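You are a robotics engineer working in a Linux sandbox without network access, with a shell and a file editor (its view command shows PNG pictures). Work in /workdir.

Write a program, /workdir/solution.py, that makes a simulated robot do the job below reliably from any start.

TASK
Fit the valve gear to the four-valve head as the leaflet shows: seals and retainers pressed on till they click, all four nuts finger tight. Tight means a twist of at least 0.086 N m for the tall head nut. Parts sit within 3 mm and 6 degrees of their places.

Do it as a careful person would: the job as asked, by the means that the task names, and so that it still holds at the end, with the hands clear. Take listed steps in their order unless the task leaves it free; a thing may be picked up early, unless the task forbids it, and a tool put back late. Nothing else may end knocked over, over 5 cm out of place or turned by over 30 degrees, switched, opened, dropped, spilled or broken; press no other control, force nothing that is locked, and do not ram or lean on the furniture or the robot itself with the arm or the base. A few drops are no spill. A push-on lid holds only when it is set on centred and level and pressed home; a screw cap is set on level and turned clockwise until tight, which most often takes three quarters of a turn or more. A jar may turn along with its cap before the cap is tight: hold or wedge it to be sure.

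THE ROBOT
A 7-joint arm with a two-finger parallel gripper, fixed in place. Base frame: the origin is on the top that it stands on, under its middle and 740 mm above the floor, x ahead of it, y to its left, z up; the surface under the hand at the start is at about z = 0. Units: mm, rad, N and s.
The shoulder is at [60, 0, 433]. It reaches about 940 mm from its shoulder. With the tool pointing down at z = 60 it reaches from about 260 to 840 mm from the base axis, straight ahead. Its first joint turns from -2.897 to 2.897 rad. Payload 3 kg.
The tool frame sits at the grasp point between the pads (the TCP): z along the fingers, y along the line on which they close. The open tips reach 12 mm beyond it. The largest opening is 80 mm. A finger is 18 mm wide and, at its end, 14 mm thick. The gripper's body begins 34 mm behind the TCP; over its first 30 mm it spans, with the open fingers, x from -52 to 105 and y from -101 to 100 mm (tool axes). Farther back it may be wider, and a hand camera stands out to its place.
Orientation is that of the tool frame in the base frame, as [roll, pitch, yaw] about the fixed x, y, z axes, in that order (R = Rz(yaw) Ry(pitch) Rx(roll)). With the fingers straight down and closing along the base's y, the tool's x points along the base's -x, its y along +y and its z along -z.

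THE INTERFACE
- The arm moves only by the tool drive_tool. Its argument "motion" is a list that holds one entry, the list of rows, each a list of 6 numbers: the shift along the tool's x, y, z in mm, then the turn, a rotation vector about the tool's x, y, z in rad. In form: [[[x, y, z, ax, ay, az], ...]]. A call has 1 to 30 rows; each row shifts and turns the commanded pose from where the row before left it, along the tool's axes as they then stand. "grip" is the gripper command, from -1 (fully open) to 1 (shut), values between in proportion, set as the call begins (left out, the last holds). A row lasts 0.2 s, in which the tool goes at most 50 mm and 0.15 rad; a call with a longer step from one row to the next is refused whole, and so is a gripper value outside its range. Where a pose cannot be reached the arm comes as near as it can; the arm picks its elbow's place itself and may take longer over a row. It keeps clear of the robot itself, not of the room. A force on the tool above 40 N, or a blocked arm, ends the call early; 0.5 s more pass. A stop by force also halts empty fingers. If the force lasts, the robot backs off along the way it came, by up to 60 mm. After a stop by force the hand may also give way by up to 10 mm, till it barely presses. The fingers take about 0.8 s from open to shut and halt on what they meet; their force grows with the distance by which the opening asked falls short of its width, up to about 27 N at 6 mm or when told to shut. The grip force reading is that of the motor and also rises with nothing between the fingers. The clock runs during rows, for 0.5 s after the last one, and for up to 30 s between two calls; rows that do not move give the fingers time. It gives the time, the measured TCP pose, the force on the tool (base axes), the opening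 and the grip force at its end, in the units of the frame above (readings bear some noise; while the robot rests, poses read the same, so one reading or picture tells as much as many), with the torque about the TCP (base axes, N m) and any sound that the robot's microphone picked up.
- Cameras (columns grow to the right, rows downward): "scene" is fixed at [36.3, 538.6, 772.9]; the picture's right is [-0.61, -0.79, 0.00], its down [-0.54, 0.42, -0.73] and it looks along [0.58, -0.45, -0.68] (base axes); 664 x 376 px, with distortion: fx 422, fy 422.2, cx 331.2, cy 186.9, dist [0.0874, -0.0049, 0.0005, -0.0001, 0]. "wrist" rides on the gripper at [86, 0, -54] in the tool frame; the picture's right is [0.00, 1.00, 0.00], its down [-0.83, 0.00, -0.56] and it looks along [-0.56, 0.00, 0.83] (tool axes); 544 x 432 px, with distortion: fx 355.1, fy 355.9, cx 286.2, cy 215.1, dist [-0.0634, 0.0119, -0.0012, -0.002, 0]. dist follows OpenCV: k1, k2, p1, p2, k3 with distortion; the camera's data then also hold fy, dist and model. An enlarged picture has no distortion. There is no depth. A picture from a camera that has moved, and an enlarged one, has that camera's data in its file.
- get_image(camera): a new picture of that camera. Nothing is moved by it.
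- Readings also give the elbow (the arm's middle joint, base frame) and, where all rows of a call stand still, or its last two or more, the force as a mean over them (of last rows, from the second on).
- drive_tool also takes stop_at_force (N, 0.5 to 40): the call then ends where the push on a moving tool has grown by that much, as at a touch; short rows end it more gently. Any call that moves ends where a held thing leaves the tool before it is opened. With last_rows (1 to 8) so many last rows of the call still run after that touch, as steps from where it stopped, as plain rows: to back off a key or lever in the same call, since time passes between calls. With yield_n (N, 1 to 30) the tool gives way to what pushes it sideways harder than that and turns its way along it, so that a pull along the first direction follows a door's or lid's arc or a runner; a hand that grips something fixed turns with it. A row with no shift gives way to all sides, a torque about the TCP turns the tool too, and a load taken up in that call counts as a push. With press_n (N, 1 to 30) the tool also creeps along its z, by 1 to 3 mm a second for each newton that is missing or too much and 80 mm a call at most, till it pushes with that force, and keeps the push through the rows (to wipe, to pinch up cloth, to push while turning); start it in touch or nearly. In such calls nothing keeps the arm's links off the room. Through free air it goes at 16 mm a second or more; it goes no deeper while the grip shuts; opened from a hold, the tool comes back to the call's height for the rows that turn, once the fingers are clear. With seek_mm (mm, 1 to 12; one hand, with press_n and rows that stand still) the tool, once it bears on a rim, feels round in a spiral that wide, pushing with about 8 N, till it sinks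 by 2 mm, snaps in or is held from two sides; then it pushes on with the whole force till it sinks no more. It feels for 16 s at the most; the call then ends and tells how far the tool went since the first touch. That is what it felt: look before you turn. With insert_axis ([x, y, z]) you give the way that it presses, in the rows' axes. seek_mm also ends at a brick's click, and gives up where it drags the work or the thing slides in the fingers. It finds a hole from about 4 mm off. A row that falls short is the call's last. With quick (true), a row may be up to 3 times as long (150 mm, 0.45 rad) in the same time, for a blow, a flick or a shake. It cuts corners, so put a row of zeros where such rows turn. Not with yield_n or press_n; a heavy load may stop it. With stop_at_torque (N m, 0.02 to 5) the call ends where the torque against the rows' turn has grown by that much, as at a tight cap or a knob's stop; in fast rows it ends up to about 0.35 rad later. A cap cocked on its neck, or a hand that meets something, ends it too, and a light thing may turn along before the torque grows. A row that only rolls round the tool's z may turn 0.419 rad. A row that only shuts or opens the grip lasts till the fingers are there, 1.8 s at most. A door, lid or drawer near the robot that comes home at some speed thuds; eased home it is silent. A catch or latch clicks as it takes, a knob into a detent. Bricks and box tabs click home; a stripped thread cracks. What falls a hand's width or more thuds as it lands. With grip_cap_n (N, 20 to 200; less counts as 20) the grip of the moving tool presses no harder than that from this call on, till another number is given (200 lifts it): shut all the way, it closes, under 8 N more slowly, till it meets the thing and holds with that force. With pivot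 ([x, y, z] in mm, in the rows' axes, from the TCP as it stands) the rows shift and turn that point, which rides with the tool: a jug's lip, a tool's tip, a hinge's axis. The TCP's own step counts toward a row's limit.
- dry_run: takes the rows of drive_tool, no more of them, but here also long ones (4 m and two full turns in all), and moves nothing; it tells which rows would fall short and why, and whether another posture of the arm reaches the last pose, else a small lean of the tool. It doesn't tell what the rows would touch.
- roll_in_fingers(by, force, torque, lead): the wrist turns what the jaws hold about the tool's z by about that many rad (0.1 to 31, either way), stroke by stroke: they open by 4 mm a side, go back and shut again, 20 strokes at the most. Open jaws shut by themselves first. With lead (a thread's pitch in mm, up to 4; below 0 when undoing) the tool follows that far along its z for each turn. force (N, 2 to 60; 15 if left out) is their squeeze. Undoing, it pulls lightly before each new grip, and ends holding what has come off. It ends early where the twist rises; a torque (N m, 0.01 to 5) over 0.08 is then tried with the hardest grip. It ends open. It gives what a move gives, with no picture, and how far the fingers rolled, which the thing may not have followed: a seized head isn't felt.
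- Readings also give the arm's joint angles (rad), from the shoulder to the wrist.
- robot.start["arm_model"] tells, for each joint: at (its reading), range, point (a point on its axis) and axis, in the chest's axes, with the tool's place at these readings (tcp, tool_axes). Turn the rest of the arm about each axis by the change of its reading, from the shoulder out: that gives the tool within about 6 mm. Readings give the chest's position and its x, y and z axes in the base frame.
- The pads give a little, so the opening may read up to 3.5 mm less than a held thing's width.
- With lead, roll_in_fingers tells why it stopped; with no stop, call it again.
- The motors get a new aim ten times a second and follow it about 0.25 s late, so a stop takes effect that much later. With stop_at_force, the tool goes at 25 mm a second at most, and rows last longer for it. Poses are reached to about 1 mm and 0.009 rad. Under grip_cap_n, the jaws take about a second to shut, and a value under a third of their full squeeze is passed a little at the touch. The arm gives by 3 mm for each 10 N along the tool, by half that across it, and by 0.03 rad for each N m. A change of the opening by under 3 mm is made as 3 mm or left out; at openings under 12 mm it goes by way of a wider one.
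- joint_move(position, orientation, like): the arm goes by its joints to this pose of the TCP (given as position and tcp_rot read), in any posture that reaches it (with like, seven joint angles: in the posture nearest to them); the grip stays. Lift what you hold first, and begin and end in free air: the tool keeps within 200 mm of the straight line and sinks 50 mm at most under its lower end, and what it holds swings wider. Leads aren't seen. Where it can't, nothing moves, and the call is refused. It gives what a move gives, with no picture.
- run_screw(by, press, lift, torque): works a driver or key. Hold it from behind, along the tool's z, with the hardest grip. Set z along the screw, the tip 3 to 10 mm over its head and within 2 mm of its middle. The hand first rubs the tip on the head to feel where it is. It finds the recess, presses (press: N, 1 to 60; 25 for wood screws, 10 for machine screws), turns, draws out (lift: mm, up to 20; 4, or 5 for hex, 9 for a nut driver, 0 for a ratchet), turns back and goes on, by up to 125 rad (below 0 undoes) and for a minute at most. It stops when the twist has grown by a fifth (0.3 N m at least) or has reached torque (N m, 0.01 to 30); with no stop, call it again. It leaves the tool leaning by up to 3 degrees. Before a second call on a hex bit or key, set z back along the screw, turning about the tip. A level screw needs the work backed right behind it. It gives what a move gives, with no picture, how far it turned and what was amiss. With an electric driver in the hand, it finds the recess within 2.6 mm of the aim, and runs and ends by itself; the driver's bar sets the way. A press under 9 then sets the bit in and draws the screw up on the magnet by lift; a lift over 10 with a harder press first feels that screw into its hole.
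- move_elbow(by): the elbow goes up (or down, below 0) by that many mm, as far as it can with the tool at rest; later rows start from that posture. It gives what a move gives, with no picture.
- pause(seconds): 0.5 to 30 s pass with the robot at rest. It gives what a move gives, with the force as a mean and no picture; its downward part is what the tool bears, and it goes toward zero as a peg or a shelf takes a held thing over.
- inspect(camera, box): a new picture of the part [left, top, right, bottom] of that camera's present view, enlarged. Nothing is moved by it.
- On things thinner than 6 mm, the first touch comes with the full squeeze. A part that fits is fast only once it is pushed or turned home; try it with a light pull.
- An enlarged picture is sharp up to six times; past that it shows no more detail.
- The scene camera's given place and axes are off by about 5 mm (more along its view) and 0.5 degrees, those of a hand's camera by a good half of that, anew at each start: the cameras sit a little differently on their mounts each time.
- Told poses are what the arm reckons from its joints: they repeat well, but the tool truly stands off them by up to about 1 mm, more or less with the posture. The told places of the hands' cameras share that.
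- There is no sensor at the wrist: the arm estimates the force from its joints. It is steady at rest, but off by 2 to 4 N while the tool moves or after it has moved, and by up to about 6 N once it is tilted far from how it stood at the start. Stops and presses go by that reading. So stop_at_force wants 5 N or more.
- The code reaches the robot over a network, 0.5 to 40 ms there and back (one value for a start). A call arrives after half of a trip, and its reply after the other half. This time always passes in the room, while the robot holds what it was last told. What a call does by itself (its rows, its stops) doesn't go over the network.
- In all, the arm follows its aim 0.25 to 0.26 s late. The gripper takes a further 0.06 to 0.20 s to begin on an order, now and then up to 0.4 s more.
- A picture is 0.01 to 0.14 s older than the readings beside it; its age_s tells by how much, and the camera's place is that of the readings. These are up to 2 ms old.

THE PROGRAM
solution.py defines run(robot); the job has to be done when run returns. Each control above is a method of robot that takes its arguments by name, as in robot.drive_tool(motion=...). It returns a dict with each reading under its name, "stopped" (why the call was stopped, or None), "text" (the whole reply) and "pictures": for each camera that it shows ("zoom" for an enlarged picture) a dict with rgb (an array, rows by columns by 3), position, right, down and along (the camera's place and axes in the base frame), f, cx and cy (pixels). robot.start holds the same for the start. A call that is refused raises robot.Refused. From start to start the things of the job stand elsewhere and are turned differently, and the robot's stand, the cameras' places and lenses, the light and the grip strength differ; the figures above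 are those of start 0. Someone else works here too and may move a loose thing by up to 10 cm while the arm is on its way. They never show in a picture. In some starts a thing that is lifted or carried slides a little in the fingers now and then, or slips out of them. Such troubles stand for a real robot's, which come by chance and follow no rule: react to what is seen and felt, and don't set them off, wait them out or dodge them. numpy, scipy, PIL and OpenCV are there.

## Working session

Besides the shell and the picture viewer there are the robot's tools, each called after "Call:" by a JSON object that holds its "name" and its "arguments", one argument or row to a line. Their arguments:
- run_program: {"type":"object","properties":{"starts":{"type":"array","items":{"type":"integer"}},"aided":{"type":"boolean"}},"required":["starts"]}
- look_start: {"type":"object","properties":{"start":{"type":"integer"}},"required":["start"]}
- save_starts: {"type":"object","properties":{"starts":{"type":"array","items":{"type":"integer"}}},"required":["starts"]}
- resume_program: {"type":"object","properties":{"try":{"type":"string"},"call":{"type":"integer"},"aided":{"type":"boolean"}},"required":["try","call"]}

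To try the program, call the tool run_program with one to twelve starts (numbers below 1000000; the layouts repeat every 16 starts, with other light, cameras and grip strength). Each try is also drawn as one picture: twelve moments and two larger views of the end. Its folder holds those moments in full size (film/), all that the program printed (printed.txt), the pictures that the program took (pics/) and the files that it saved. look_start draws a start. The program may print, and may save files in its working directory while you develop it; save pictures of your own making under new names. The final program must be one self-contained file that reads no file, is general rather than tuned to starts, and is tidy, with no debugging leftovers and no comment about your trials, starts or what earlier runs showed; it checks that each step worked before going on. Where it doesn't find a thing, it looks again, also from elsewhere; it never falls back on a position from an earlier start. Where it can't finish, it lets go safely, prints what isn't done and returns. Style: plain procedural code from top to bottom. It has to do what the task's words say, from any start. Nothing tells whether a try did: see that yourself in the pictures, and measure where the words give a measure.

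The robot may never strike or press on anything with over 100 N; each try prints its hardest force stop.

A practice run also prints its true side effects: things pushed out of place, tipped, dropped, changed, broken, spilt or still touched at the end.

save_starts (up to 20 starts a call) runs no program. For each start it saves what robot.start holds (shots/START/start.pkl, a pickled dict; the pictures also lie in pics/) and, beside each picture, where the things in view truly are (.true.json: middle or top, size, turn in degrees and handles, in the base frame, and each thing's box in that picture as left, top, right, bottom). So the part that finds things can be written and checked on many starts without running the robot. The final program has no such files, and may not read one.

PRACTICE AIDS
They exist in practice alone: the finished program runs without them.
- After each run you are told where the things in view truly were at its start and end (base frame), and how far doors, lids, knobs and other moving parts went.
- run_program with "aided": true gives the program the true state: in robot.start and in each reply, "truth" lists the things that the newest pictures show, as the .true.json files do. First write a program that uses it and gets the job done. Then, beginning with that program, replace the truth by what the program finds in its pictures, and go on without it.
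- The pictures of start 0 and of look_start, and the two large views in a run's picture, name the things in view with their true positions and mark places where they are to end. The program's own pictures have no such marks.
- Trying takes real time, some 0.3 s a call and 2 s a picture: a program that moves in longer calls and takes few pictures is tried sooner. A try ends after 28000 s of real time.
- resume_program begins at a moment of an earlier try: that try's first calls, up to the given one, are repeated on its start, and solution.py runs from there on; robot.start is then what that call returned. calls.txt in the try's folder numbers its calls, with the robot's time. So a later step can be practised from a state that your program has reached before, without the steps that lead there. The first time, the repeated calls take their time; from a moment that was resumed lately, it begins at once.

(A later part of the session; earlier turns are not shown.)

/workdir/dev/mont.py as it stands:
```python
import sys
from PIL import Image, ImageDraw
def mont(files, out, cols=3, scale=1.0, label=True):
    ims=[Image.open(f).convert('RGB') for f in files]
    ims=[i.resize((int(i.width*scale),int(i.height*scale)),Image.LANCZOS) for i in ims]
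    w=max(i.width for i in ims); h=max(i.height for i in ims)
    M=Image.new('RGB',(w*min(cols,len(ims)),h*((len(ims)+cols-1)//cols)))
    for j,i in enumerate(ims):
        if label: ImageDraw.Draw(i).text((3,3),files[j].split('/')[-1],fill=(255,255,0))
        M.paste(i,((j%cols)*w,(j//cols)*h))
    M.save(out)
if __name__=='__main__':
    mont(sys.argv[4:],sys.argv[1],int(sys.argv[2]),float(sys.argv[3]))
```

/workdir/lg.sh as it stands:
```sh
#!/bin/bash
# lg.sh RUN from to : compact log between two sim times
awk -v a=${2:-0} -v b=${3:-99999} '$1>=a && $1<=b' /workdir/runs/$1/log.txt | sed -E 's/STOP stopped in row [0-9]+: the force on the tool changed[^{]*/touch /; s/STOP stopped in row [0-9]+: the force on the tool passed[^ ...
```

Call:
{"name": "run_program", "arguments": {
  "starts": [88,93,94,95,97,98,101,103,104,106,107,108]
}}

```text
start 88: the program ran to its end; ended at 1474 s after 585 calls; force stops 0; side effects: none; picture: runs/046_start88/film.png
truly, at the start (base frame, mm): valve spring middle [556.0, 438.0, 11.0], turned -2.0 degrees; valve spring middle [647.0, 245.0, 29.0], turned 139.0 degrees; valve spring middle [612.0, 116.0, 17.0], turned -91.0 degrees; valve spring middle [612.0, 314.0, 29.0], turned 0.0 degrees; camshaft middle [340.0, 230.0, 35.0], turned 180.0 degrees; hollow dowel middle [381.0, 381.0, 20.0], turned 69.0 degrees; hollow dowel middle [544.0, 368.0, 20.0], turned -164.0 degrees; rocker carrier middle [225.0, 210.0, 32.0], turned -180.0 degrees; stem seal middle [428.0, 405.0, 18.0], turned -155.0 degrees; spring retainer middle [353.0, 418.0, 11.0], turned 4.0 degrees; stem seal middle [736.0, 265.0, 18.0], turned -36.0 degrees; spring retainer middle [781.0, 424.0, 6.0], turned -40.0 degrees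; stem seal middle [815.0, 199.0, 18.0], turned -69.0 degrees; spring retainer middle [815.0, 329.0, 18.0], turned -95.0 degrees; stem seal middle [702.0, 391.0, 18.0], turned -153.0 degrees; spring retainer middle [686.0, 303.0, 18.0], turned 29.0 degrees
truly, at the end (base frame, mm): hollow dowel middle [381.0, 381.0, 20.0], turned 69.0 degrees; hollow dowel middle [544.0, 368.0, 20.0], turned -164.0 degrees; spring retainer middle [786.0, 444.0, 6.0], turned -62.0 degrees; tall head nut middle [151.0, 389.0, 19.0], turned -138.0 degrees; four-valve head middle [490.0, 260.0, 67.0], turned 180.0 degrees; valve gear parts board middle [490.0, 270.0, 13.0], turned -180.0 degrees
Stopped because a retainer could not be fitted. Not fitted: 1 x retainer, 1 x camshaft, 2 x dowel, 1 x carrier, 4 x nut

start 93: the program ran to its end; ended at 2264 s after 1345 calls; force stops 0; side effects: none; picture: runs/046_start93/film.png
truly, at the start (base frame, mm): valve spring middle [427.0, 64.0, 17.0], turned -105.0 degrees; valve spring middle [759.0, 133.0, 29.0], turned 53.0 degrees; valve spring middle [489.0, 85.0, 29.0], turned -170.0 degrees; valve spring middle [533.0, 82.0, 29.0], turned 74.0 degrees; camshaft middle [460.0, 333.0, 28.0], turned 107.0 degrees; hollow dowel middle [273.0, 71.0, 8.0], turned -72.0 degrees; hollow dowel middle [380.0, 108.0, 20.0], turned -150.0 degrees; rocker carrier middle [122.0, 311.0, 28.0], turned 5.0 degrees; stem seal middle [711.0, 229.0, 18.0], turned 27.0 degrees; spring retainer middle [820.0, 282.0, 18.0], turned -102.0 degrees; stem seal middle [550.0, 310.0, 18.0], turned 170.0 degrees; spring retainer middle [573.0, 386.0, 6.0], turned -70.0 degrees; stem seal middle [612.0, 345.0, 18.0], turned 70.0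 degrees; spring retainer middle [775.0, 377.0, 6.0], turned 43.0 degrees; stem seal middle [632.0, 87.0, 18.0], turned 105.0 degrees; spring retainer middle [810.0, 102.0, 18.0], turned -115.0 degrees
truly, at the end (base frame, mm): valve spring middle [523.0, 224.0, 84.0], turned 134.0 degrees; valve spring middle [457.0, 195.0, 84.0], turned -128.0 degrees; valve spring middle [523.0, 194.0, 84.0], turned 135.0 degrees; camshaft middle [490.0, 214.0, 90.0], turned 180.0 degrees; rocker carrier middle [490.0, 210.0, 110.0], turned -180.0 degrees; spring retainer middle [523.0, 194.0, 104.0], turned 108.0 degrees; spring retainer middle [457.0, 195.0, 104.0], turned 132.0 degrees; spring retainer middle [457.0, 225.0, 104.0], turned 171.0 degrees; spring retainer middle [523.0, 224.0, 104.0], turned -28.0 degrees; tall head nut middle [513.0, 254.0, 121.0], turned -107.0 degrees; tall head nut middle [467.0, 254.0, 121.0], turned -24.0 degrees; tall head nut middle [513.0, 166.0, 121.0], turned 37.0 degrees; tall head nut middle [467.0, 166.0, 121.0], turned -107.0 degrees; four-valve head middle [490.0, 210.0, 67.0], turned 180.0 degrees; valve gear parts board middle [490.0, 220.0, 13.0], turned 180.0 degrees; valve gear leaflet middle [574.0, -83.0, 133.0], turned 177.0 degrees
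The valve gear is fitted and all four nuts are tight.

start 94: the program ran to its end; ended at 2188 s after 1312 calls; force stops 0; side effects: none; picture: runs/046_start94/film.png
truly, at the start (base frame, mm): valve spring middle [586.0, 117.0, 29.0], turned -180.0 degrees; valve spring middle [612.0, 202.0, 29.0], turned 86.0 degrees; valve spring middle [550.0, 358.0, 29.0], turned -142.0 degrees; valve spring middle [771.0, 284.0, 29.0], turned 155.0 degrees; camshaft middle [290.0, 180.0, 35.0], turned 180.0 degrees; hollow dowel middle [485.0, 353.0, 20.0], turned -154.0 degrees; hollow dowel middle [285.0, 355.0, 20.0], turned 63.0 degrees; rocker carrier middle [209.0, 109.0, 27.0], turned -174.0 degrees; stem seal middle [759.0, 81.0, 18.0], turned -157.0 degrees; spring retainer middle [703.0, 282.0, 18.0], turned -43.0 degrees; stem seal middle [371.0, 65.0, 6.0], turned 48.0 degrees; spring retainer middle [753.0, 354.0, 18.0], turned 144.0 degrees; stem seal middle [798.0, 129.0, 6.0], turned -90.0 degrees; spring retainer middle [767.0, 191.0, 18.0], turned 11.0 degrees; stem seal middle [714.0, 110.0, 18.0], turned 67.0 degrees; spring retainer middle [722.0, 67.0, 6.0], turned -81.0 degrees
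truly, at the end (base frame, mm): valve spring middle [473.0, 195.0, 84.0], turned -12.0 degrees; valve spring middle [407.0, 195.0, 84.0], turned -112.0 degrees; valve spring middle [473.0, 225.0, 84.0], turned -126.0 degrees; camshaft middle [440.0, 215.0, 90.0], turned 180.0 degrees; rocker carrier middle [440.0, 210.0, 110.0], turned 180.0 degrees; spring retainer middle [407.0, 225.0, 104.0], turned 111.0 degrees; spring retainer middle [407.0, 195.0, 104.0], turned -156.0 degrees; spring retainer middle [473.0, 225.0, 104.0], turned 178.0 degrees; spring retainer middle [473.0, 195.0, 104.0], turned -81.0 degrees; tall head nut middle [463.0, 254.0, 121.0], turned -48.0 degrees; tall head nut middle [417.0, 166.0, 121.0], turned 11.0 degrees; tall head nut middle [463.0, 166.0, 121.0], turned -24.0 degrees; tall head nut middle [417.0, 254.0, 121.0], turned -144.0 degrees; four-valve head middle [440.0, 210.0, 67.0], turned 180.0 degrees; valve gear parts board middle [440.0, 220.0, 13.0], turned -180.0 degrees; valve gear leaflet middle [473.0, -78.0, 133.0], turned 177.0 degrees
The valve gear is fitted and all four nuts are tight.

start 95: the program ran to its end; ended at 2700 s after 1533 calls; force stops 0; side effects: none; picture: runs/046_start95/film.png
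truly, at the start (base frame, mm): valve spring middle [430.0, 150.0, 29.0], turned 58.0 degrees; valve spring middle [588.0, 381.0, 29.0], turned -133.0 degrees; valve spring middle [498.0, 91.0, 11.0], turned 0.0 degrees; valve spring middle [549.0, 103.0, 11.0], turned -179.0 degrees; camshaft middle [325.0, 157.0, 28.0], turned 167.0 degrees; hollow dowel middle [298.0, 282.0, 20.0], turned 26.0 degrees; hollow dowel middle [144.0, 396.0, 20.0], turned -143.0 degrees; rocker carrier middle [225.0, 210.0, 32.0], turned -180.0 degrees; stem seal middle [838.0, 324.0, 18.0], turned -177.0 degrees; spring retainer middle [607.0, 144.0, 18.0], turned -92.0 degrees; stem seal middle [661.0, 318.0, 18.0], turned 48.0 degrees; spring retainer middle [760.0, 428.0, 6.0], turned 46.0 degrees; stem seal middle [860.0, 169.0, 6.0], turned -69.0 degrees; spring retainer middle [620.0, 299.0, 18.0], turned 128.0 degrees; stem seal middle [470.0, 398.0, 18.0], turned -126.0 degrees; spring retainer middle [664.0, 396.0, 18.0], turned 36.0 degrees
truly, at the end (base frame, mm): valve spring middle [524.0, 246.0, 84.0], turned -107.0 degrees; valve spring middle [458.0, 246.0, 84.0], turned 106.0 degrees; valve spring middle [524.0, 276.0, 84.0], turned -66.0 degrees; camshaft middle [491.0, 265.0, 90.0], turned -180.0 degrees; rocker carrier middle [491.0, 261.0, 110.0], turned 0.0 degrees; spring retainer middle [458.0, 276.0, 104.0], turned -20.0 degrees; spring retainer middle [524.0, 276.0, 104.0], turned -21.0 degrees; spring retainer middle [458.0, 246.0, 104.0], turned 19.0 degrees; spring retainer middle [524.0, 246.0, 104.0], turned -89.0 degrees; tall head nut middle [468.0, 305.0, 121.0], turned 34.0 degrees; tall head nut middle [514.0, 217.0, 121.0], turned -85.0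 degrees; tall head nut middle [514.0, 305.0, 121.0], turned 71.0 degrees; tall head nut middle [468.0, 217.0, 121.0], turned 70.0 degrees; four-valve head middle [491.0, 261.0, 67.0], turned -180.0 degrees; valve gear parts board middle [491.0, 270.0, 13.0], turned -180.0 degrees; valve gear leaflet middle [423.0, -55.0, 133.0], turned 173.0 degrees
The valve gear is fitted and all four nuts are tight.

start 97: the program ran to its end; ended at 2698 s after 1614 calls; force stops 2, the hardest at 40 N; side effects: none; picture: runs/046_start97/film.png
truly, at the start (base frame, mm): valve spring middle [676.0, 264.0, 29.0], turned 11.0 degrees; valve spring middle [686.0, 215.0, 29.0], turned -140.0 degrees; valve spring middle [562.0, 414.0, 29.0], turned -115.0 degrees; valve spring middle [450.0, 165.0, 17.0], turned 74.0 degrees; camshaft middle [264.0, 467.0, 22.0], turned 84.0 degrees; hollow dowel middle [115.0, 431.0, 20.0], turned 116.0 degrees; hollow dowel middle [79.0, 361.0, 8.0], turned -177.0 degrees; rocker carrier middle [175.0, 260.0, 32.0], turned -180.0 degrees; stem seal middle [771.0, 439.0, 18.0], turned -99.0 degrees; spring retainer middle [305.0, 338.0, 18.0], turned 17.0 degrees; stem seal middle [551.0, 290.0, 18.0], turned -119.0 degrees; spring retainer middle [570.0, 164.0, 6.0], turned 73.0 degrees; stem seal middle [807.0, 179.0, 6.0], turned 53.0 degrees; spring retainer middle [588.0, 245.0, 18.0], turned 107.0 degrees; stem seal middle [633.0, 167.0, 6.0], turned -38.0 degrees; spring retainer middle [740.0, 370.0, 18.0], turned -101.0 degrees
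truly, at the end (base frame, mm): valve spring middle [474.0, 296.0, 84.0], turned 166.0 degrees; valve spring middle [474.0, 325.0, 84.0], turned -154.0 degrees; valve spring middle [408.0, 296.0, 84.0], turned 92.0 degrees; camshaft middle [441.0, 314.0, 90.0], turned 180.0 degrees; rocker carrier middle [441.0, 310.0, 110.0], turned 180.0 degrees; spring retainer middle [408.0, 296.0, 104.0], turned -68.0 degrees; spring retainer middle [474.0, 295.0, 104.0], turned 157.0 degrees; spring retainer middle [408.0, 326.0, 104.0], turned 51.0 degrees; spring retainer middle [474.0, 325.0, 104.0], turned -23.0 degrees; tall head nut middle [464.0, 354.0, 121.0], turned -168.0 degrees; tall head nut middle [464.0, 266.0, 121.0], turned 37.0 degrees; tall head nut middle [418.0, 355.0, 121.0], turned -84.0 degrees; tall head nut middle [418.0, 267.0, 121.0], turned 72.0 degrees; four-valve head middle [441.0, 310.0, 67.0], turned 180.0 degrees; valve gear parts board middle [441.0, 320.0, 13.0], turned 180.0 degrees; valve gear leaflet middle [401.0, -10.0, 133.0], turned -168.0 degrees
The valve gear is fitted and all four nuts are tight.

start 98: the program ran to its end; ended at 2359 s after 1368 calls; force stops 0; side effects: none; picture: runs/046_start98/film.png
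truly, at the start (base frame, mm): valve spring middle [730.0, 159.0, 29.0], turned 120.0 degrees; valve spring middle [874.0, 117.0, 29.0], turned -115.0 degrees; valve spring middle [811.0, 372.0, 17.0], turned -117.0 degrees; valve spring middle [678.0, 240.0, 29.0], turned -96.0 degrees; camshaft middle [357.0, 140.0, 28.0], turned -1.0 degrees; hollow dowel middle [259.0, 218.0, 20.0], turned -63.0 degrees; hollow dowel middle [417.0, 342.0, 20.0], turned -123.0 degrees; rocker carrier middle [186.0, 333.0, 27.0], turned 26.0 degrees; stem seal middle [711.0, 378.0, 6.0], turned 45.0 degrees; spring retainer middle [726.0, 116.0, 18.0], turned -87.0 degrees; stem seal middle [668.0, 369.0, 6.0], turned -173.0 degrees; spring retainer middle [776.0, 61.0, 6.0], turned 121.0 degrees; stem seal middle [484.0, 374.0, 6.0], turned 53.0 degrees; spring retainer middle [724.0, 72.0, 10.0], turned 54.0 degrees; stem seal middle [608.0, 345.0, 18.0], turned 34.0 degrees; spring retainer middle [825.0, 169.0, 18.0], turned 27.0 degrees
truly, at the end (base frame, mm): valve spring middle [508.0, 196.0, 84.0], turned 30.0 degrees; valve spring middle [574.0, 196.0, 84.0], turned -120.0 degrees; valve spring middle [574.0, 226.0, 84.0], turned -133.0 degrees; camshaft middle [541.0, 215.0, 90.0], turned 180.0 degrees; rocker carrier middle [541.0, 211.0, 110.0], turned 0.0 degrees; spring retainer middle [507.0, 196.0, 104.0], turned 66.0 degrees; spring retainer middle [508.0, 226.0, 104.0], turned -68.0 degrees; spring retainer middle [574.0, 226.0, 104.0], turned 158.0 degrees; spring retainer middle [573.0, 196.0, 104.0], turned -68.0 degrees; tall head nut middle [517.0, 167.0, 121.0], turned -48.0 degrees; tall head nut middle [563.0, 167.0, 121.0], turned -84.0 degrees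; tall head nut middle [564.0, 255.0, 121.0], turned -168.0 degrees; tall head nut middle [518.0, 255.0, 121.0], turned -85.0 degrees; four-valve head middle [540.0, 211.0, 67.0], turned 180.0 degrees; valve gear parts board middle [540.0, 221.0, 13.0], turned -180.0 degrees; valve gear leaflet middle [640.0, -97.0, 133.0], turned -178.0 degrees
The valve gear is fitted and all four nuts are tight.

start 101: the program ran to its end; ended at 2296 s after 1311 calls; force stops 0; side effects: none; picture: runs/046_start101/film.png
truly, at the start (base frame, mm): valve spring middle [665.0, 387.0, 12.0], turned -1.0 degrees; valve spring middle [755.0, 277.0, 29.0], turned -96.0 degrees; valve spring middle [767.0, 47.0, 12.0], turned -180.0 degrees; valve spring middle [650.0, 186.0, 29.0], turned 97.0 degrees; camshaft middle [121.0, 342.0, 22.0], turned 89.0 degrees; hollow dowel middle [371.0, 154.0, 20.0], turned -102.0 degrees; hollow dowel middle [363.0, 70.0, 8.0], turned -30.0 degrees; rocker carrier middle [254.0, 154.0, 32.0], turned 6.0 degrees; stem seal middle [672.0, 70.0, 6.0], turned 55.0 degrees; spring retainer middle [804.0, 316.0, 18.0], turned 116.0 degrees; stem seal middle [809.0, 225.0, 18.0], turned 131.0 degrees; spring retainer middle [820.0, 62.0, 6.0], turned 177.0 degrees; stem seal middle [694.0, 131.0, 18.0], turned -105.0 degrees; spring retainer middle [515.0, 317.0, 18.0], turned -164.0 degrees; stem seal middle [854.0, 235.0, 6.0], turned 52.0 degrees; spring retainer middle [771.0, 134.0, 18.0], turned -67.0 degrees
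truly, at the end (base frame, mm): valve spring middle [524.0, 225.0, 84.0], turned -68.0 degrees; valve spring middle [524.0, 195.0, 84.0], turned -150.0 degrees; valve spring middle [458.0, 195.0, 84.0], turned 133.0 degrees; camshaft middle [491.0, 214.0, 90.0], turned 180.0 degrees; rocker carrier middle [491.0, 210.0, 110.0], turned 0.0 degrees; spring retainer middle [458.0, 225.0, 104.0], turned -146.0 degrees; spring retainer middle [524.0, 225.0, 104.0], turned -22.0 degrees; spring retainer middle [458.0, 195.0, 104.0], turned 20.0 degrees; spring retainer middle [524.0, 195.0, 104.0], turned -22.0 degrees; tall head nut middle [468.0, 254.0, 121.0], turned -23.0 degrees; tall head nut middle [514.0, 254.0, 121.0], turned -107.0 degrees; tall head nut middle [468.0, 166.0, 121.0], turned 12.0 degrees; tall head nut middle [514.0, 166.0, 121.0], turned -83.0 degrees; four-valve head middle [491.0, 210.0, 67.0], turned 180.0 degrees; valve gear parts board middle [491.0, 220.0, 13.0], turned 180.0 degrees; valve gear leaflet middle [592.0, -100.0, 133.0], turned 175.0 degrees
The valve gear is fitted and all four nuts are tight.

start 103: the program ran to its end; ended at 2519 s after 1477 calls; force stops 0; side effects: none; picture: runs/046_start103/film.png
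truly, at the start (base frame, mm): valve spring middle [374.0, -333.0, 17.0], turned -71.0 degrees; valve spring middle [222.0, -717.0, 29.0], turned -83.0 degrees; valve spring middle [54.0, -518.0, 11.0], turned 91.0 degrees; valve spring middle [179.0, -713.0, 29.0], turned -54.0 degrees; camshaft middle [367.0, -121.0, 22.0], turned -24.0 degrees; hollow dowel middle [64.0, -370.0, 6.0], turned -90.0 degrees; hollow dowel middle [379.0, -206.0, 8.0], turned 99.0 degrees; rocker carrier middle [160.0, -175.0, 32.0], turned 90.0 degrees; stem seal middle [203.0, -780.0, 18.0], turned -13.0 degrees; spring retainer middle [325.0, -567.0, 18.0], turned 126.0 degrees; stem seal middle [232.0, -675.0, 18.0], turned 140.0 degrees; spring retainer middle [379.0, -764.0, 6.0], turned -154.0 degrees; stem seal middle [349.0, -371.0, 18.0], turned -89.0 degrees; spring retainer middle [190.0, -595.0, 18.0], turned 116.0 degrees; stem seal middle [233.0, -771.0, 18.0], turned 10.0 degrees; spring retainer middle [377.0, -589.0, 6.0], turned 132.0 degrees
truly, at the end (base frame, mm): valve spring middle [195.0, -408.0, 84.0], turned -163.0 degrees; valve spring middle [225.0, -474.0, 84.0], turned -153.0 degrees; valve spring middle [195.0, -474.0, 84.0], turned -118.0 degrees; camshaft middle [214.0, -441.0, 90.0], turned 90.0 degrees; rocker carrier middle [210.0, -441.0, 110.0], turned 90.0 degrees; spring retainer middle [224.0, -408.0, 104.0], turned 18.0 degrees; spring retainer middle [225.0, -474.0, 104.0], turned -169.0 degrees; spring retainer middle [194.0, -408.0, 104.0], turned 22.0 degrees; spring retainer middle [195.0, -474.0, 104.0], turned 131.0 degrees; tall head nut middle [165.0, -418.0, 121.0], turned 43.0 degrees; tall head nut middle [254.0, -463.0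, 121.0], turned -18.0 degrees; tall head nut middle [166.0, -464.0, 121.0], turned 124.0 degrees; tall head nut middle [253.0, -417.0, 121.0], turned -54.0 degrees; four-valve head middle [210.0, -441.0, 67.0], turned 90.0 degrees; valve gear parts board middle [220.0, -441.0, 13.0], turned 90.0 degrees; valve gear leaflet middle [-113.0, -409.0, 133.0], turned 83.0 degrees
The valve gear is fitted and all four nuts are tight.

start 104: the program ran to its end; ended at 2399 s after 1474 calls; force stops 0; side effects: none; picture: runs/046_start104/film.png
truly, at the start (base frame, mm): valve spring middle [556.0, 438.0, 11.0], turned -2.0 degrees; valve spring middle [647.0, 245.0, 29.0], turned 139.0 degrees; valve spring middle [612.0, 116.0, 17.0], turned -91.0 degrees; valve spring middle [612.0, 314.0, 29.0], turned 0.0 degrees; camshaft middle [340.0, 230.0, 35.0], turned 180.0 degrees; hollow dowel middle [381.0, 381.0, 20.0], turned 69.0 degrees; hollow dowel middle [544.0, 368.0, 20.0], turned -164.0 degrees; rocker carrier middle [225.0, 210.0, 32.0], turned -180.0 degrees; stem seal middle [428.0, 405.0, 18.0], turned -155.0 degrees; spring retainer middle [353.0, 418.0, 11.0], turned 4.0 degrees; stem seal middle [736.0, 265.0, 18.0], turned -36.0 degrees; spring retainer middle [781.0, 424.0, 6.0], turned -40.0 degrees; stem seal middle [815.0, 199.0, 18.0], turned -69.0 degrees; spring retainer middle [815.0, 329.0, 18.0], turned -95.0 degrees; stem seal middle [702.0, 391.0, 18.0], turned -153.0 degrees; spring retainer middle [686.0, 303.0, 18.0], turned 29.0 degrees
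truly, at the end (base frame, mm): valve spring middle [525.0, 245.0, 84.0], turned 92.0 degrees; valve spring middle [459.0, 245.0, 84.0], turned -121.0 degrees; valve spring middle [525.0, 275.0, 84.0], turned -30.0 degrees; camshaft middle [492.0, 265.0, 90.0], turned 180.0 degrees; rocker carrier middle [492.0, 260.0, 110.0], turned 180.0 degrees; spring retainer middle [459.0, 275.0, 104.0], turned 69.0 degrees; spring retainer middle [525.0, 245.0, 104.0], turned -65.0 degrees; spring retainer middle [525.0, 275.0, 104.0], turned 65.0 degrees; spring retainer middle [459.0, 245.0, 104.0], turned 129.0 degrees; tall head nut middle [469.0, 304.0, 121.0], turned 95.0 degrees; tall head nut middle [469.0, 216.0, 121.0], turned -109.0 degrees; tall head nut middle [515.0, 304.0, 121.0], turned 71.0 degrees; tall head nut middle [515.0, 216.0, 121.0], turned 35.0 degrees; four-valve head middle [492.0, 260.0, 67.0], turned 180.0 degrees; valve gear parts board middle [491.0, 270.0, 13.0], turned -180.0 degrees; valve gear leaflet middle [573.0, -61.0, 133.0], turned 176.0 degrees
The valve gear is fitted and all four nuts are tight.

start 106: the program ran to its end; ended at 2321 s after 1388 calls; force stops 1, the hardest at 40 N; side effects: none; picture: runs/046_start106/film.png
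truly, at the start (base frame, mm): valve spring middle [467.0, -88.0, 29.0], turned -67.0 degrees; valve spring middle [254.0, 40.0, 29.0], turned 4.0 degrees; valve spring middle [196.0, -13.0, 11.0], turned 135.0 degrees; valve spring middle [448.0, 55.0, 29.0], turned 176.0 degrees; camshaft middle [764.0, 194.0, 24.0], turned 147.0 degrees; hollow dowel middle [634.0, 244.0, 20.0], turned -164.0 degrees; hollow dowel middle [636.0, 448.0, 20.0], turned 70.0 degrees; rocker carrier middle [696.0, 400.0, 32.0], turned 45.0 degrees; stem seal middle [617.0, 67.0, 18.0], turned 135.0 degrees; spring retainer middle [268.0, 111.0, 6.0], turned 136.0 degrees; stem seal middle [327.0, 94.0, 18.0], turned -113.0 degrees; spring retainer middle [374.0, -176.0, 6.0], turned -145.0 degrees; stem seal middle [286.0, -34.0, 18.0], turned 153.0 degrees; spring retainer middle [583.0, -18.0, 6.0], turned 96.0 degrees; stem seal middle [388.0, -133.0, 18.0], turned -153.0 degrees; spring retainer middle [397.0, 197.0, 18.0], turned 122.0 degrees
truly, at the end (base frame, mm): valve spring middle [578.0, 190.0, 84.0], turned 38.0 degrees; valve spring middle [510.0, 165.0, 84.0], turned 63.0 degrees; valve spring middle [532.0, 144.0, 84.0], turned -5.0 degrees; valve spring middle [557.0, 212.0, 84.0], turned -33.0 degrees; camshaft middle [547.0, 174.0, 90.0], turned 45.0 degrees; rocker carrier middle [544.0, 177.0, 110.0], turned 45.0 degrees; spring retainer middle [578.0, 190.0, 104.0], turned -38.0 degrees; spring retainer middle [531.0, 143.0, 104.0], turned -62.0 degrees; spring retainer middle [510.0, 165.0, 104.0], turned 92.0 degrees; spring retainer middle [557.0, 211.0, 104.0], turned -118.0 degrees; tall head nut middle [592.0, 162.0, 121.0], turned -99.0 degrees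; tall head nut middle [497.0, 192.0, 121.0], turned -98.0 degrees; tall head nut middle [559.0, 130.0, 121.0], turned -5.0 degrees; tall head nut middle [529.0, 225.0, 121.0], turned 56.0 degrees; four-valve head middle [544.0, 177.0, 67.0], turned 45.0 degrees; valve gear parts board middle [552.0, 170.0, 13.0], turned 45.0 degrees
The valve gear is fitted and all four nuts are tight.

start 107: the program ran to its end; ended at 2471 s after 1434 calls; force stops 0; side effects: none; picture: runs/046_start107/film.png
truly, at the start (base frame, mm): valve spring middle [552.0, -438.0, 29.0], turned -157.0 degrees; valve spring middle [381.0, -311.0, 29.0], turned 21.0 degrees; valve spring middle [532.0, -526.0, 11.0], turned -42.0 degrees; valve spring middle [594.0, -418.0, 29.0], turned -75.0 degrees; camshaft middle [272.0, -191.0, 34.0], turned -43.0 degrees; hollow dowel middle [442.0, -83.0, 20.0], turned -16.0 degrees; hollow dowel middle [526.0, -102.0, 20.0], turned -66.0 degrees; rocker carrier middle [312.0, -19.0, 32.0], turned -133.0 degrees; stem seal middle [402.0, -106.0, 18.0], turned 6.0 degrees; spring retainer middle [725.0, -436.0, 18.0], turned 46.0 degrees; stem seal middle [517.0, -51.0, 6.0], turned 119.0 degrees; spring retainer middle [683.0, -527.0, 6.0], turned -20.0 degrees; stem seal middle [663.0, -239.0, 18.0], turned -119.0 degrees; spring retainer middle [817.0, -353.0, 6.0], turned -21.0 degrees; stem seal middle [711.0, -249.0, 6.0], turned 173.0 degrees; spring retainer middle [707.0, -341.0, 18.0], turned -175.0 degrees
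truly, at the end (base frame, mm): valve spring middle [473.0, -268.0, 84.0], turned 108.0 degrees; valve spring middle [427.0, -222.0, 84.0], turned -3.0 degrees; valve spring middle [494.0, -247.0, 84.0], turned -94.0 degrees; valve spring middle [448.0, -201.0, 84.0], turned 98.0 degrees; camshaft middle [463.0, -231.0, 90.0], turned 135.0 degrees; rocker carrier middle [460.0, -235.0, 110.0], turned 135.0 degrees; spring retainer middle [448.0, -200.0, 104.0], turned 67.0 degrees; spring retainer middle [473.0, -268.0, 104.0], turned -56.0 degrees; spring retainer middle [494.0, -247.0, 104.0], turned -57.0 degrees; spring retainer middle [426.0, -221.0, 104.0], turned -22.0 degrees; tall head nut middle [413.0, -249.0, 121.0], turned -153.0 degrees; tall head nut middle [475.0, -187.0, 121.0], turned 111.0 degrees; tall head nut middle [508.0, -220.0, 121.0], turned 146.0 degrees; tall head nut middle [445.0, -282.0, 121.0], turned 50.0 degrees; four-valve head middle [460.0, -234.0, 67.0], turned 135.0 degrees; valve gear parts board middle [467.0, -227.0, 13.0], turned 135.0 degrees
The valve gear is fitted and all four nuts are tight.

start 108: the program ran to its end; ended at 2282 s after 1386 calls; force stops 0; side effects: none; picture: runs/046_start108/film.png
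truly, at the start (base frame, mm): valve spring middle [640.0, -392.0, 29.0], turned -12.0 degrees; valve spring middle [662.0, -343.0, 29.0], turned 168.0 degrees; valve spring middle [626.0, -70.0, 11.0], turned -45.0 degrees; valve spring middle [669.0, -469.0, 17.0], turned -89.0 degrees; camshaft middle [239.0, 142.0, 22.0], turned 17.0 degrees; hollow dowel middle [511.0, -62.0, 20.0], turned 133.0 degrees; hollow dowel middle [354.0, 129.0, 20.0], turned -122.0 degrees; rocker carrier middle [237.0, -11.0, 32.0], turned 135.0 degrees; stem seal middle [482.0, 6.0, 18.0], turned -158.0 degrees; spring retainer middle [610.0, -297.0, 18.0], turned 2.0 degrees; spring retainer middle [755.0, -295.0, 18.0], turned -59.0 degrees; stem seal middle [599.0, -217.0, 18.0], turned 14.0 degrees; spring retainer middle [783.0, -356.0, 6.0], turned 130.0 degrees; stem seal middle [558.0, -404.0, 18.0], turned 76.0 degrees; tall head nut middle [553.0, -18.0, 7.0], turned 145.0 degrees; tall head nut middle [375.0, -239.0, 19.0], turned -27.0 degrees
truly, at the end (base frame, mm): valve spring middle [473.0, -197.0, 84.0], turned 38.0 degrees; valve spring middle [447.0, -129.0, 84.0], turned -127.0 degrees; valve spring middle [426.0, -150.0, 84.0], turned 69.0 degrees; valve spring middle [494.0, -176.0, 84.0], turned -66.0 degrees; camshaft middle [463.0, -160.0, 90.0], turned 135.0 degrees; rocker carrier middle [460.0, -163.0, 110.0], turned -45.0 degrees; spring retainer middle [426.0, -150.0, 104.0], turned 42.0 degrees; spring retainer middle [494.0, -176.0, 104.0], turned -65.0 degrees; spring retainer middle [473.0, -197.0, 104.0], turned -113.0 degrees; spring retainer middle [447.0, -129.0, 104.0], turned 158.0 degrees; tall head nut middle [507.0, -148.0, 121.0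], turned -153.0 degrees; tall head nut middle [413.0, -178.0, 121.0], turned -33.0 degrees; tall head nut middle [445.0, -210.0, 121.0], turned 52.0 degrees; tall head nut middle [475.0, -116.0, 121.0], turned 51.0 degrees; four-valve head middle [460.0, -163.0, 67.0], turned 135.0 degrees; valve gear parts board middle [467.0, -156.0, 13.0], turned 135.0 degrees
The valve gear is fitted and all four nuts are tight.
```

```bash
cd /workdir; cp -r src src_046; ./lg.sh 046_start88 0 30 150 | head -12; echo ...; ./lg.sh 046_start88 700 1500 150 | grep -v "touch\|lower\|inhand\| head " | head -110
```

```text
 5.0 bench True [489.96 259.83 1.14 0.02 -0.05 179.89] [0.3 2.09 1.58 0.13 0.09 0.12]
 5.0 leaflet fit 634 775 [142. 141. 360.]
 5.0 leaflet False
 12.2 bench True [491.26 258.59 1.17 -0.1 -0.07 179.82] [0.3 2.09 1.58 0.13 0.09 0.12]
 12.2 leaflet fit 780 1107 [441. 327. 535.]
 12.2 leaflet [-88.87 222.15 -1.08 0.05 -0.06 -3.73]
 14.5 big carrier -46 0.72 [225.68 208.98 11.83 -0.16 -0.01 -0.11]
 14.5 big camshaft 4 0.57 [ 340.8 223.79 35.48 -3.85 -0.26 -179.75]
 14.5 spot 1.44 [-0.24 -0.48] spring 49 0.84 [612.37 312.09 29. ] 0 None
 14.5 spot 1.36 [-0.26 -0.49] spring 53 0.93 [647.37 243.19 29. ] 0 None
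 14.5 spot 1.15 [-0.63 0.07] seal 89 0.81 [736.76 262.99 18. ] 0 None
 14.5 spot 1.12 [-0.59 0.09] seal 86 0.81 [816. 196.78 18. ] 0 None
...
 706.5 hover 0.81 [0.5 0.52 0. ] 0
 718.8 miss [-0.11 -0.24 -0.02 0.24 -0.18 -0.02] arm [14.] [12.]
 719.8 gap 0.0 of 10
 720.9 TAKE FAILED
 724.6 examine retainer 76 0.82 [786.37 442.98 6. ] [ 4.68 20.3 -0. ] 0
 724.6 BLOCKED
 724.6 MAKE ROOM
 724.6 shove False
 756.0 examine retainer 65 0.77 [786.31 442.92 6. ] [-0.06 -0.06 -0. ] 0
 756.0 BLOCKED
 756.0 MAKE ROOM
 756.0 shove False
 787.3 examine retainer 65 0.77 [786.64 443.07 6. ] [0.33 0.15 0. ] 0
 787.3 BLOCKED
 787.3 MAKE ROOM
 787.3 shove False
 818.5 examine retainer 67 0.78 [786.32 443.13 6. ] [-0.33 0.06 0. ] 0
 818.5 BLOCKED
 818.5 MAKE ROOM
 818.5 shove False
 849.6 examine retainer 66 0.77 [786.29 443.13 6. ] [-0.03 0. 0. ] 0
 849.6 BLOCKED
 849.6 MAKE ROOM
 849.6 shove False
 880.8 examine retainer 66 0.77 [786.28 443.21 6. ] [-0.01 0.07 0. ] 0
 880.8 BLOCKED
 880.8 MAKE ROOM
 880.8 shove False
 911.9 examine retainer 65 0.77 [786.25 443.02 6. ] [-0.03 -0.19 -0. ] 0
 911.9 BLOCKED
 911.9 MAKE ROOM
 911.9 shove False
 943.1 examine retainer 68 0.78 [786.47 443.14 6. ] [0.21 0.12 0. ] 0
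 943.1 BLOCKED
 943.1 MAKE ROOM
 943.1 shove False
 974.2 examine retainer 65 0.77 [786.47 443.19 6. ] [ 0.01 0.05 -0. ] 0
 974.2 BLOCKED
 974.2 MAKE ROOM
 974.2 shove False
1005.4 examine retainer 66 0.77 [786.4 442.98 6. ] [-0.07 -0.21 -0. ] 0
1005.4 BLOCKED
1005.4 MAKE ROOM
1005.4 shove False
1036.5 examine retainer 66 0.77 [786.49 443.01 6. ] [0.09 0.03 0. ] 0
1036.5 BLOCKED
1036.5 MAKE ROOM
1036.5 shove False
1067.7 examine retainer 66 0.77 [786.39 443.21 6. ] [-0.1 0.2 -0. ] 0
1067.7 BLOCKED
1067.7 MAKE ROOM
1067.7 shove False
1098.8 examine retainer 66 0.77 [786.4 443.21 6. ] [ 0.01 -0. -0. ] 0
1098.8 BLOCKED
1098.8 MAKE ROOM
1098.8 shove False
1130.1 examine retainer 67 0.77 [786.37 443.26 6. ] [-0.03 0.05 0. ] 0
1130.1 BLOCKED
1130.1 MAKE ROOM
1130.1 shove False
1161.3 examine retainer 66 0.77 [786.35 443.03 6. ] [-0.01 -0.23 -0. ] 0
1161.3 BLOCKED
1161.3 MAKE ROOM
1161.3 shove False
1192.4 examine retainer 66 0.77 [786.39 443.06 6. ] [0.03 0.03 0. ] 0
1192.4 BLOCKED
1192.4 MAKE ROOM
1192.4 shove False
1223.6 examine retainer 67 0.78 [786.23 443.28 6. ] [-0.15 0.21 -0. ] 0
1223.6 BLOCKED
1223.6 MAKE ROOM
1223.6 shove False
1254.8 examine retainer 65 0.77 [786.08 442.9 6. ] [-0.15 -0.38 -0. ] 0
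1254.8 BLOCKED
1254.8 MAKE ROOM
1254.8 shove False
1285.9 examine retainer 66 0.77 [786.34 443.07 6. ] [0.25 0.17 0. ] 0
1285.9 BLOCKED
1285.9 MAKE ROOM
1285.9 shove False
1317.1 examine retainer 65 0.77 [786.26 442.95 6. ] [-0.07 -0.12 -0. ] 0
1317.1 BLOCKED
1317.1 MAKE ROOM
1317.1 shove False
1348.2 examine retainer 65 0.77 [786.71 443.06 6. ] [0.45 0.12 0. ] 0
1348.2 BLOCKED
1348.2 MAKE ROOM
1348.2 shove False
1379.4 examine retainer 66 0.77 [786.29 442.94 6. ] [-0.42 -0.12 -0. ] 0
1379.4 BLOCKED
1379.4 MAKE ROOM
1379.4 shove False
1410.5 examine retainer 66 0.77 [786.37 442.89 6. ] [ 0.08 -0.05 0. ] 0
1410.5 BLOCKED
1410.5 MAKE ROOM
1410.5 shove False
1441.7 examine retainer 66 0.77 [786.4 442.82 6. ] [ 0.03 -0.07 0. ] 0
1441.7 BLOCKED
1441.7 MAKE ROOM
1441.7 shove False
```

```bash
cd /workdir; grep -H 'leant\|LEANT' runs/046*/log.txt | cut -c1-250; grep -h ' arm \[' runs/046*/log.txt | sed -E 's/.*arm \[([-0-9. ]+)\] \[([-0-9. ]+)\].*/\1 \2/' | sort -n | head -12; for s in runs/046_*; do echo "$s slip $(grep -c SLIP $s/log.txt) takef $(grep -c 'TAKE FAILED' $s/log.txt) aimf $(grep -c 'AIM FAILED' $s/log.txt) insf $(grep -c 'INSERT FAILED' $s/log.txt) blk $(grep -c BLOCKED $s/log.txt) seek $(grep -c 'SEEK [sdrn]' $s/log.txt) blocked $(grep -c 'was blocked' $s/log.txt) 40N $(grep -c 'passed its limit' $s/log.txt) drag $(grep -c ' drag ' $s/log.txt) shove $(grep -c ' shove ' $s/log.txt) thud $(grep -c thud $s/log.txt) bench $(grep -c ' bench ' $s/log.txt)"; done
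```

```text
-42. -6.
10. 29.
11. 25.
12. 11.
13. 34.
14. 12.
14. 22.
17. 31.
18. 25.
18. 26.
19. 30.
19. 32.
runs/046_start101 slip 0 takef 0 aimf 0 insf 0 blk 0 seek 0 blocked 0 40N 0 drag 0 shove 0 thud 0 bench 1
runs/046_start103 slip 0 takef 2 aimf 0 insf 0 blk 0 seek 0 blocked 0 40N 0 drag 0 shove 0 thud 0 bench 1
runs/046_start104 slip 0 takef 0 aimf 0 insf 1 blk 0 seek 0 blocked 0 40N 0 drag 0 shove 0 thud 0 bench 1
runs/046_start106 slip 0 takef 0 aimf 1 insf 0 blk 0 seek 1 blocked 0 40N 1 drag 0 shove 0 thud 0 bench 1
runs/046_start107 slip 1 takef 1 aimf 0 insf 0 blk 0 seek 2 blocked 0 40N 0 drag 0 shove 0 thud 0 bench 1
runs/046_start108 slip 0 takef 1 aimf 1 insf 0 blk 0 seek 0 blocked 0 40N 0 drag 0 shove 0 thud 0 bench 1
runs/046_start88 slip 0 takef 1 aimf 0 insf 0 blk 24 seek 0 blocked 0 40N 0 drag 0 shove 24 thud 0 bench 2
runs/046_start93 slip 0 takef 0 aimf 1 insf 0 blk 0 seek 1 blocked 0 40N 0 drag 0 shove 0 thud 0 bench 1
runs/046_start94 slip 0 takef 0 aimf 1 insf 0 blk 0 seek 0 blocked 0 40N 0 drag 0 shove 0 thud 0 bench 1
runs/046_start95 slip 0 takef 0 aimf 3 insf 0 blk 0 seek 1 blocked 0 40N 0 drag 0 shove 0 thud 0 bench 1
runs/046_start97 slip 3 takef 0 aimf 0 insf 0 blk 0 seek 5 blocked 0 40N 2 drag 0 shove 0 thud 0 bench 1
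runs/046_start98 slip 0 takef 0 aimf 0 insf 0 blk 0 seek 0 blocked 0 40N 0 drag 0 shove 0 thud 0 bench 1
```

```bash
cd /workdir; ./lg.sh 046_start88 690 722 170; for r in 046_start104 036_start72 ; do echo == $r; grep -A9 "examine retainer.*\[78[0-9]" runs/$r/log.txt | sed -E 's/STOP.*//' | cut -c1-150 | head -40; done; python3 dev/mont.py /tmp/m.png 3 0.8 runs/046_start88/d07[02]*retainer*.jpg runs/046_start88/d069*retainer*.jpg runs/046_start88/film/0[678]*
```

```text
 691.6 examine retainer 84 0.88 [781.19 422.16 6. ] [-1.55 -0.23 -0. ] 0
 691.6 plan 15.57 width 10 tool z [ 0.2 0.63 -0.75] G [-9. -0.64 14. ] set 35
 706.5 hover 0.81 [0.5 0.52 0. ] 0
 718.8 miss [-0.11 -0.24 -0.02 0.24 -0.18 -0.02] arm [14.] [12.]
 719.8 gap 0.0 of 10
 720.9 TAKE FAILED
== 046_start104
 779.5   examine retainer 91 0.91 [781.1  425.19   6.  ] [-1.4   0.31  0.  ] 0
 779.5   plan 17.99 width 10 tool z [ 0.47  0.25 -0.85] G [-9.   -0.73 14.  ] set 25
 791.6   hover 0.88 [ 0.52 -0.45  0.  ] 0
 803.7   miss [ 1.41  0.34 -0.86 -0.16  0.02  0.02] arm [-42.] [-6.]
 804.7   gap 11.4 of 10
 806.0   place [-195.94  -20.2    18.61    1.59   12.01   72.27]
 816.7   set arm [31.] [31.]
 820.7   examine retainer 70 0.8 [686.17 282.66  18.  ] [ 0.84  1.86 -0.54] 0
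 820.7   plan 0.0 width 13 tool z [ 0.  0. -1.] G [ 0.   0.  14.2] direct
 826.6   hover 0.91 [0.3  0.75 0.  ] 0
== 036_start72
 897.0   examine retainer 81 0.83 [780.64 423.73   6.  ] [-0.4  0.2 -0. ] 0
 897.0   plan 14.2 width 10 tool z [ 0.66  0.03 -0.75] G [-9.   -0.64 14.  ] set 35
 909.0   hover 0.88 [-0.13 -0.32  0.  ] 0
 914.0     ! p [776.9 424.8  25.1] F [1.  0.3 2.4] gap 18.2 
 916.1   miss [ 1.03  0.17 -2.69 -0.   -0.28 -0.1 ]
 916.1   TAKE FAILED
 921.0   examine retainer 82 0.86 [780.98 423.42   6.  ] [ 0.47  0.02 -0.  ] 0
 921.0   plan 14.94 width 10 tool z [ 0.49  0.45 -0.75] G [-9.   -0.64 14.  ] set 35
 935.0   hover 0.85 [-0.23 -0.06  0.  ] 0
 947.2   miss [ 1.38  0.59 -0.57  0.05  0.18 -0.06]
 948.1   gap 11.2 of 10
 949.5   place [-149.75   70.4    18.51    3.93    9.64   18.73]
 967.3   examine retainer 72 0.81 [637.75 188.97  18.  ] [-1.72 -1.16 -1.21] 0
 967.3   plan 0.0 width 13 tool z [ 0. -0. -1.] G [ 0.  -0.  14.2] direct
 975.0   hover 0.82 [ 0.5  -1.07  0.  ] 0
 986.1   miss [-0.25  0.1   0.4   0.09  0.11 -0.27]
```

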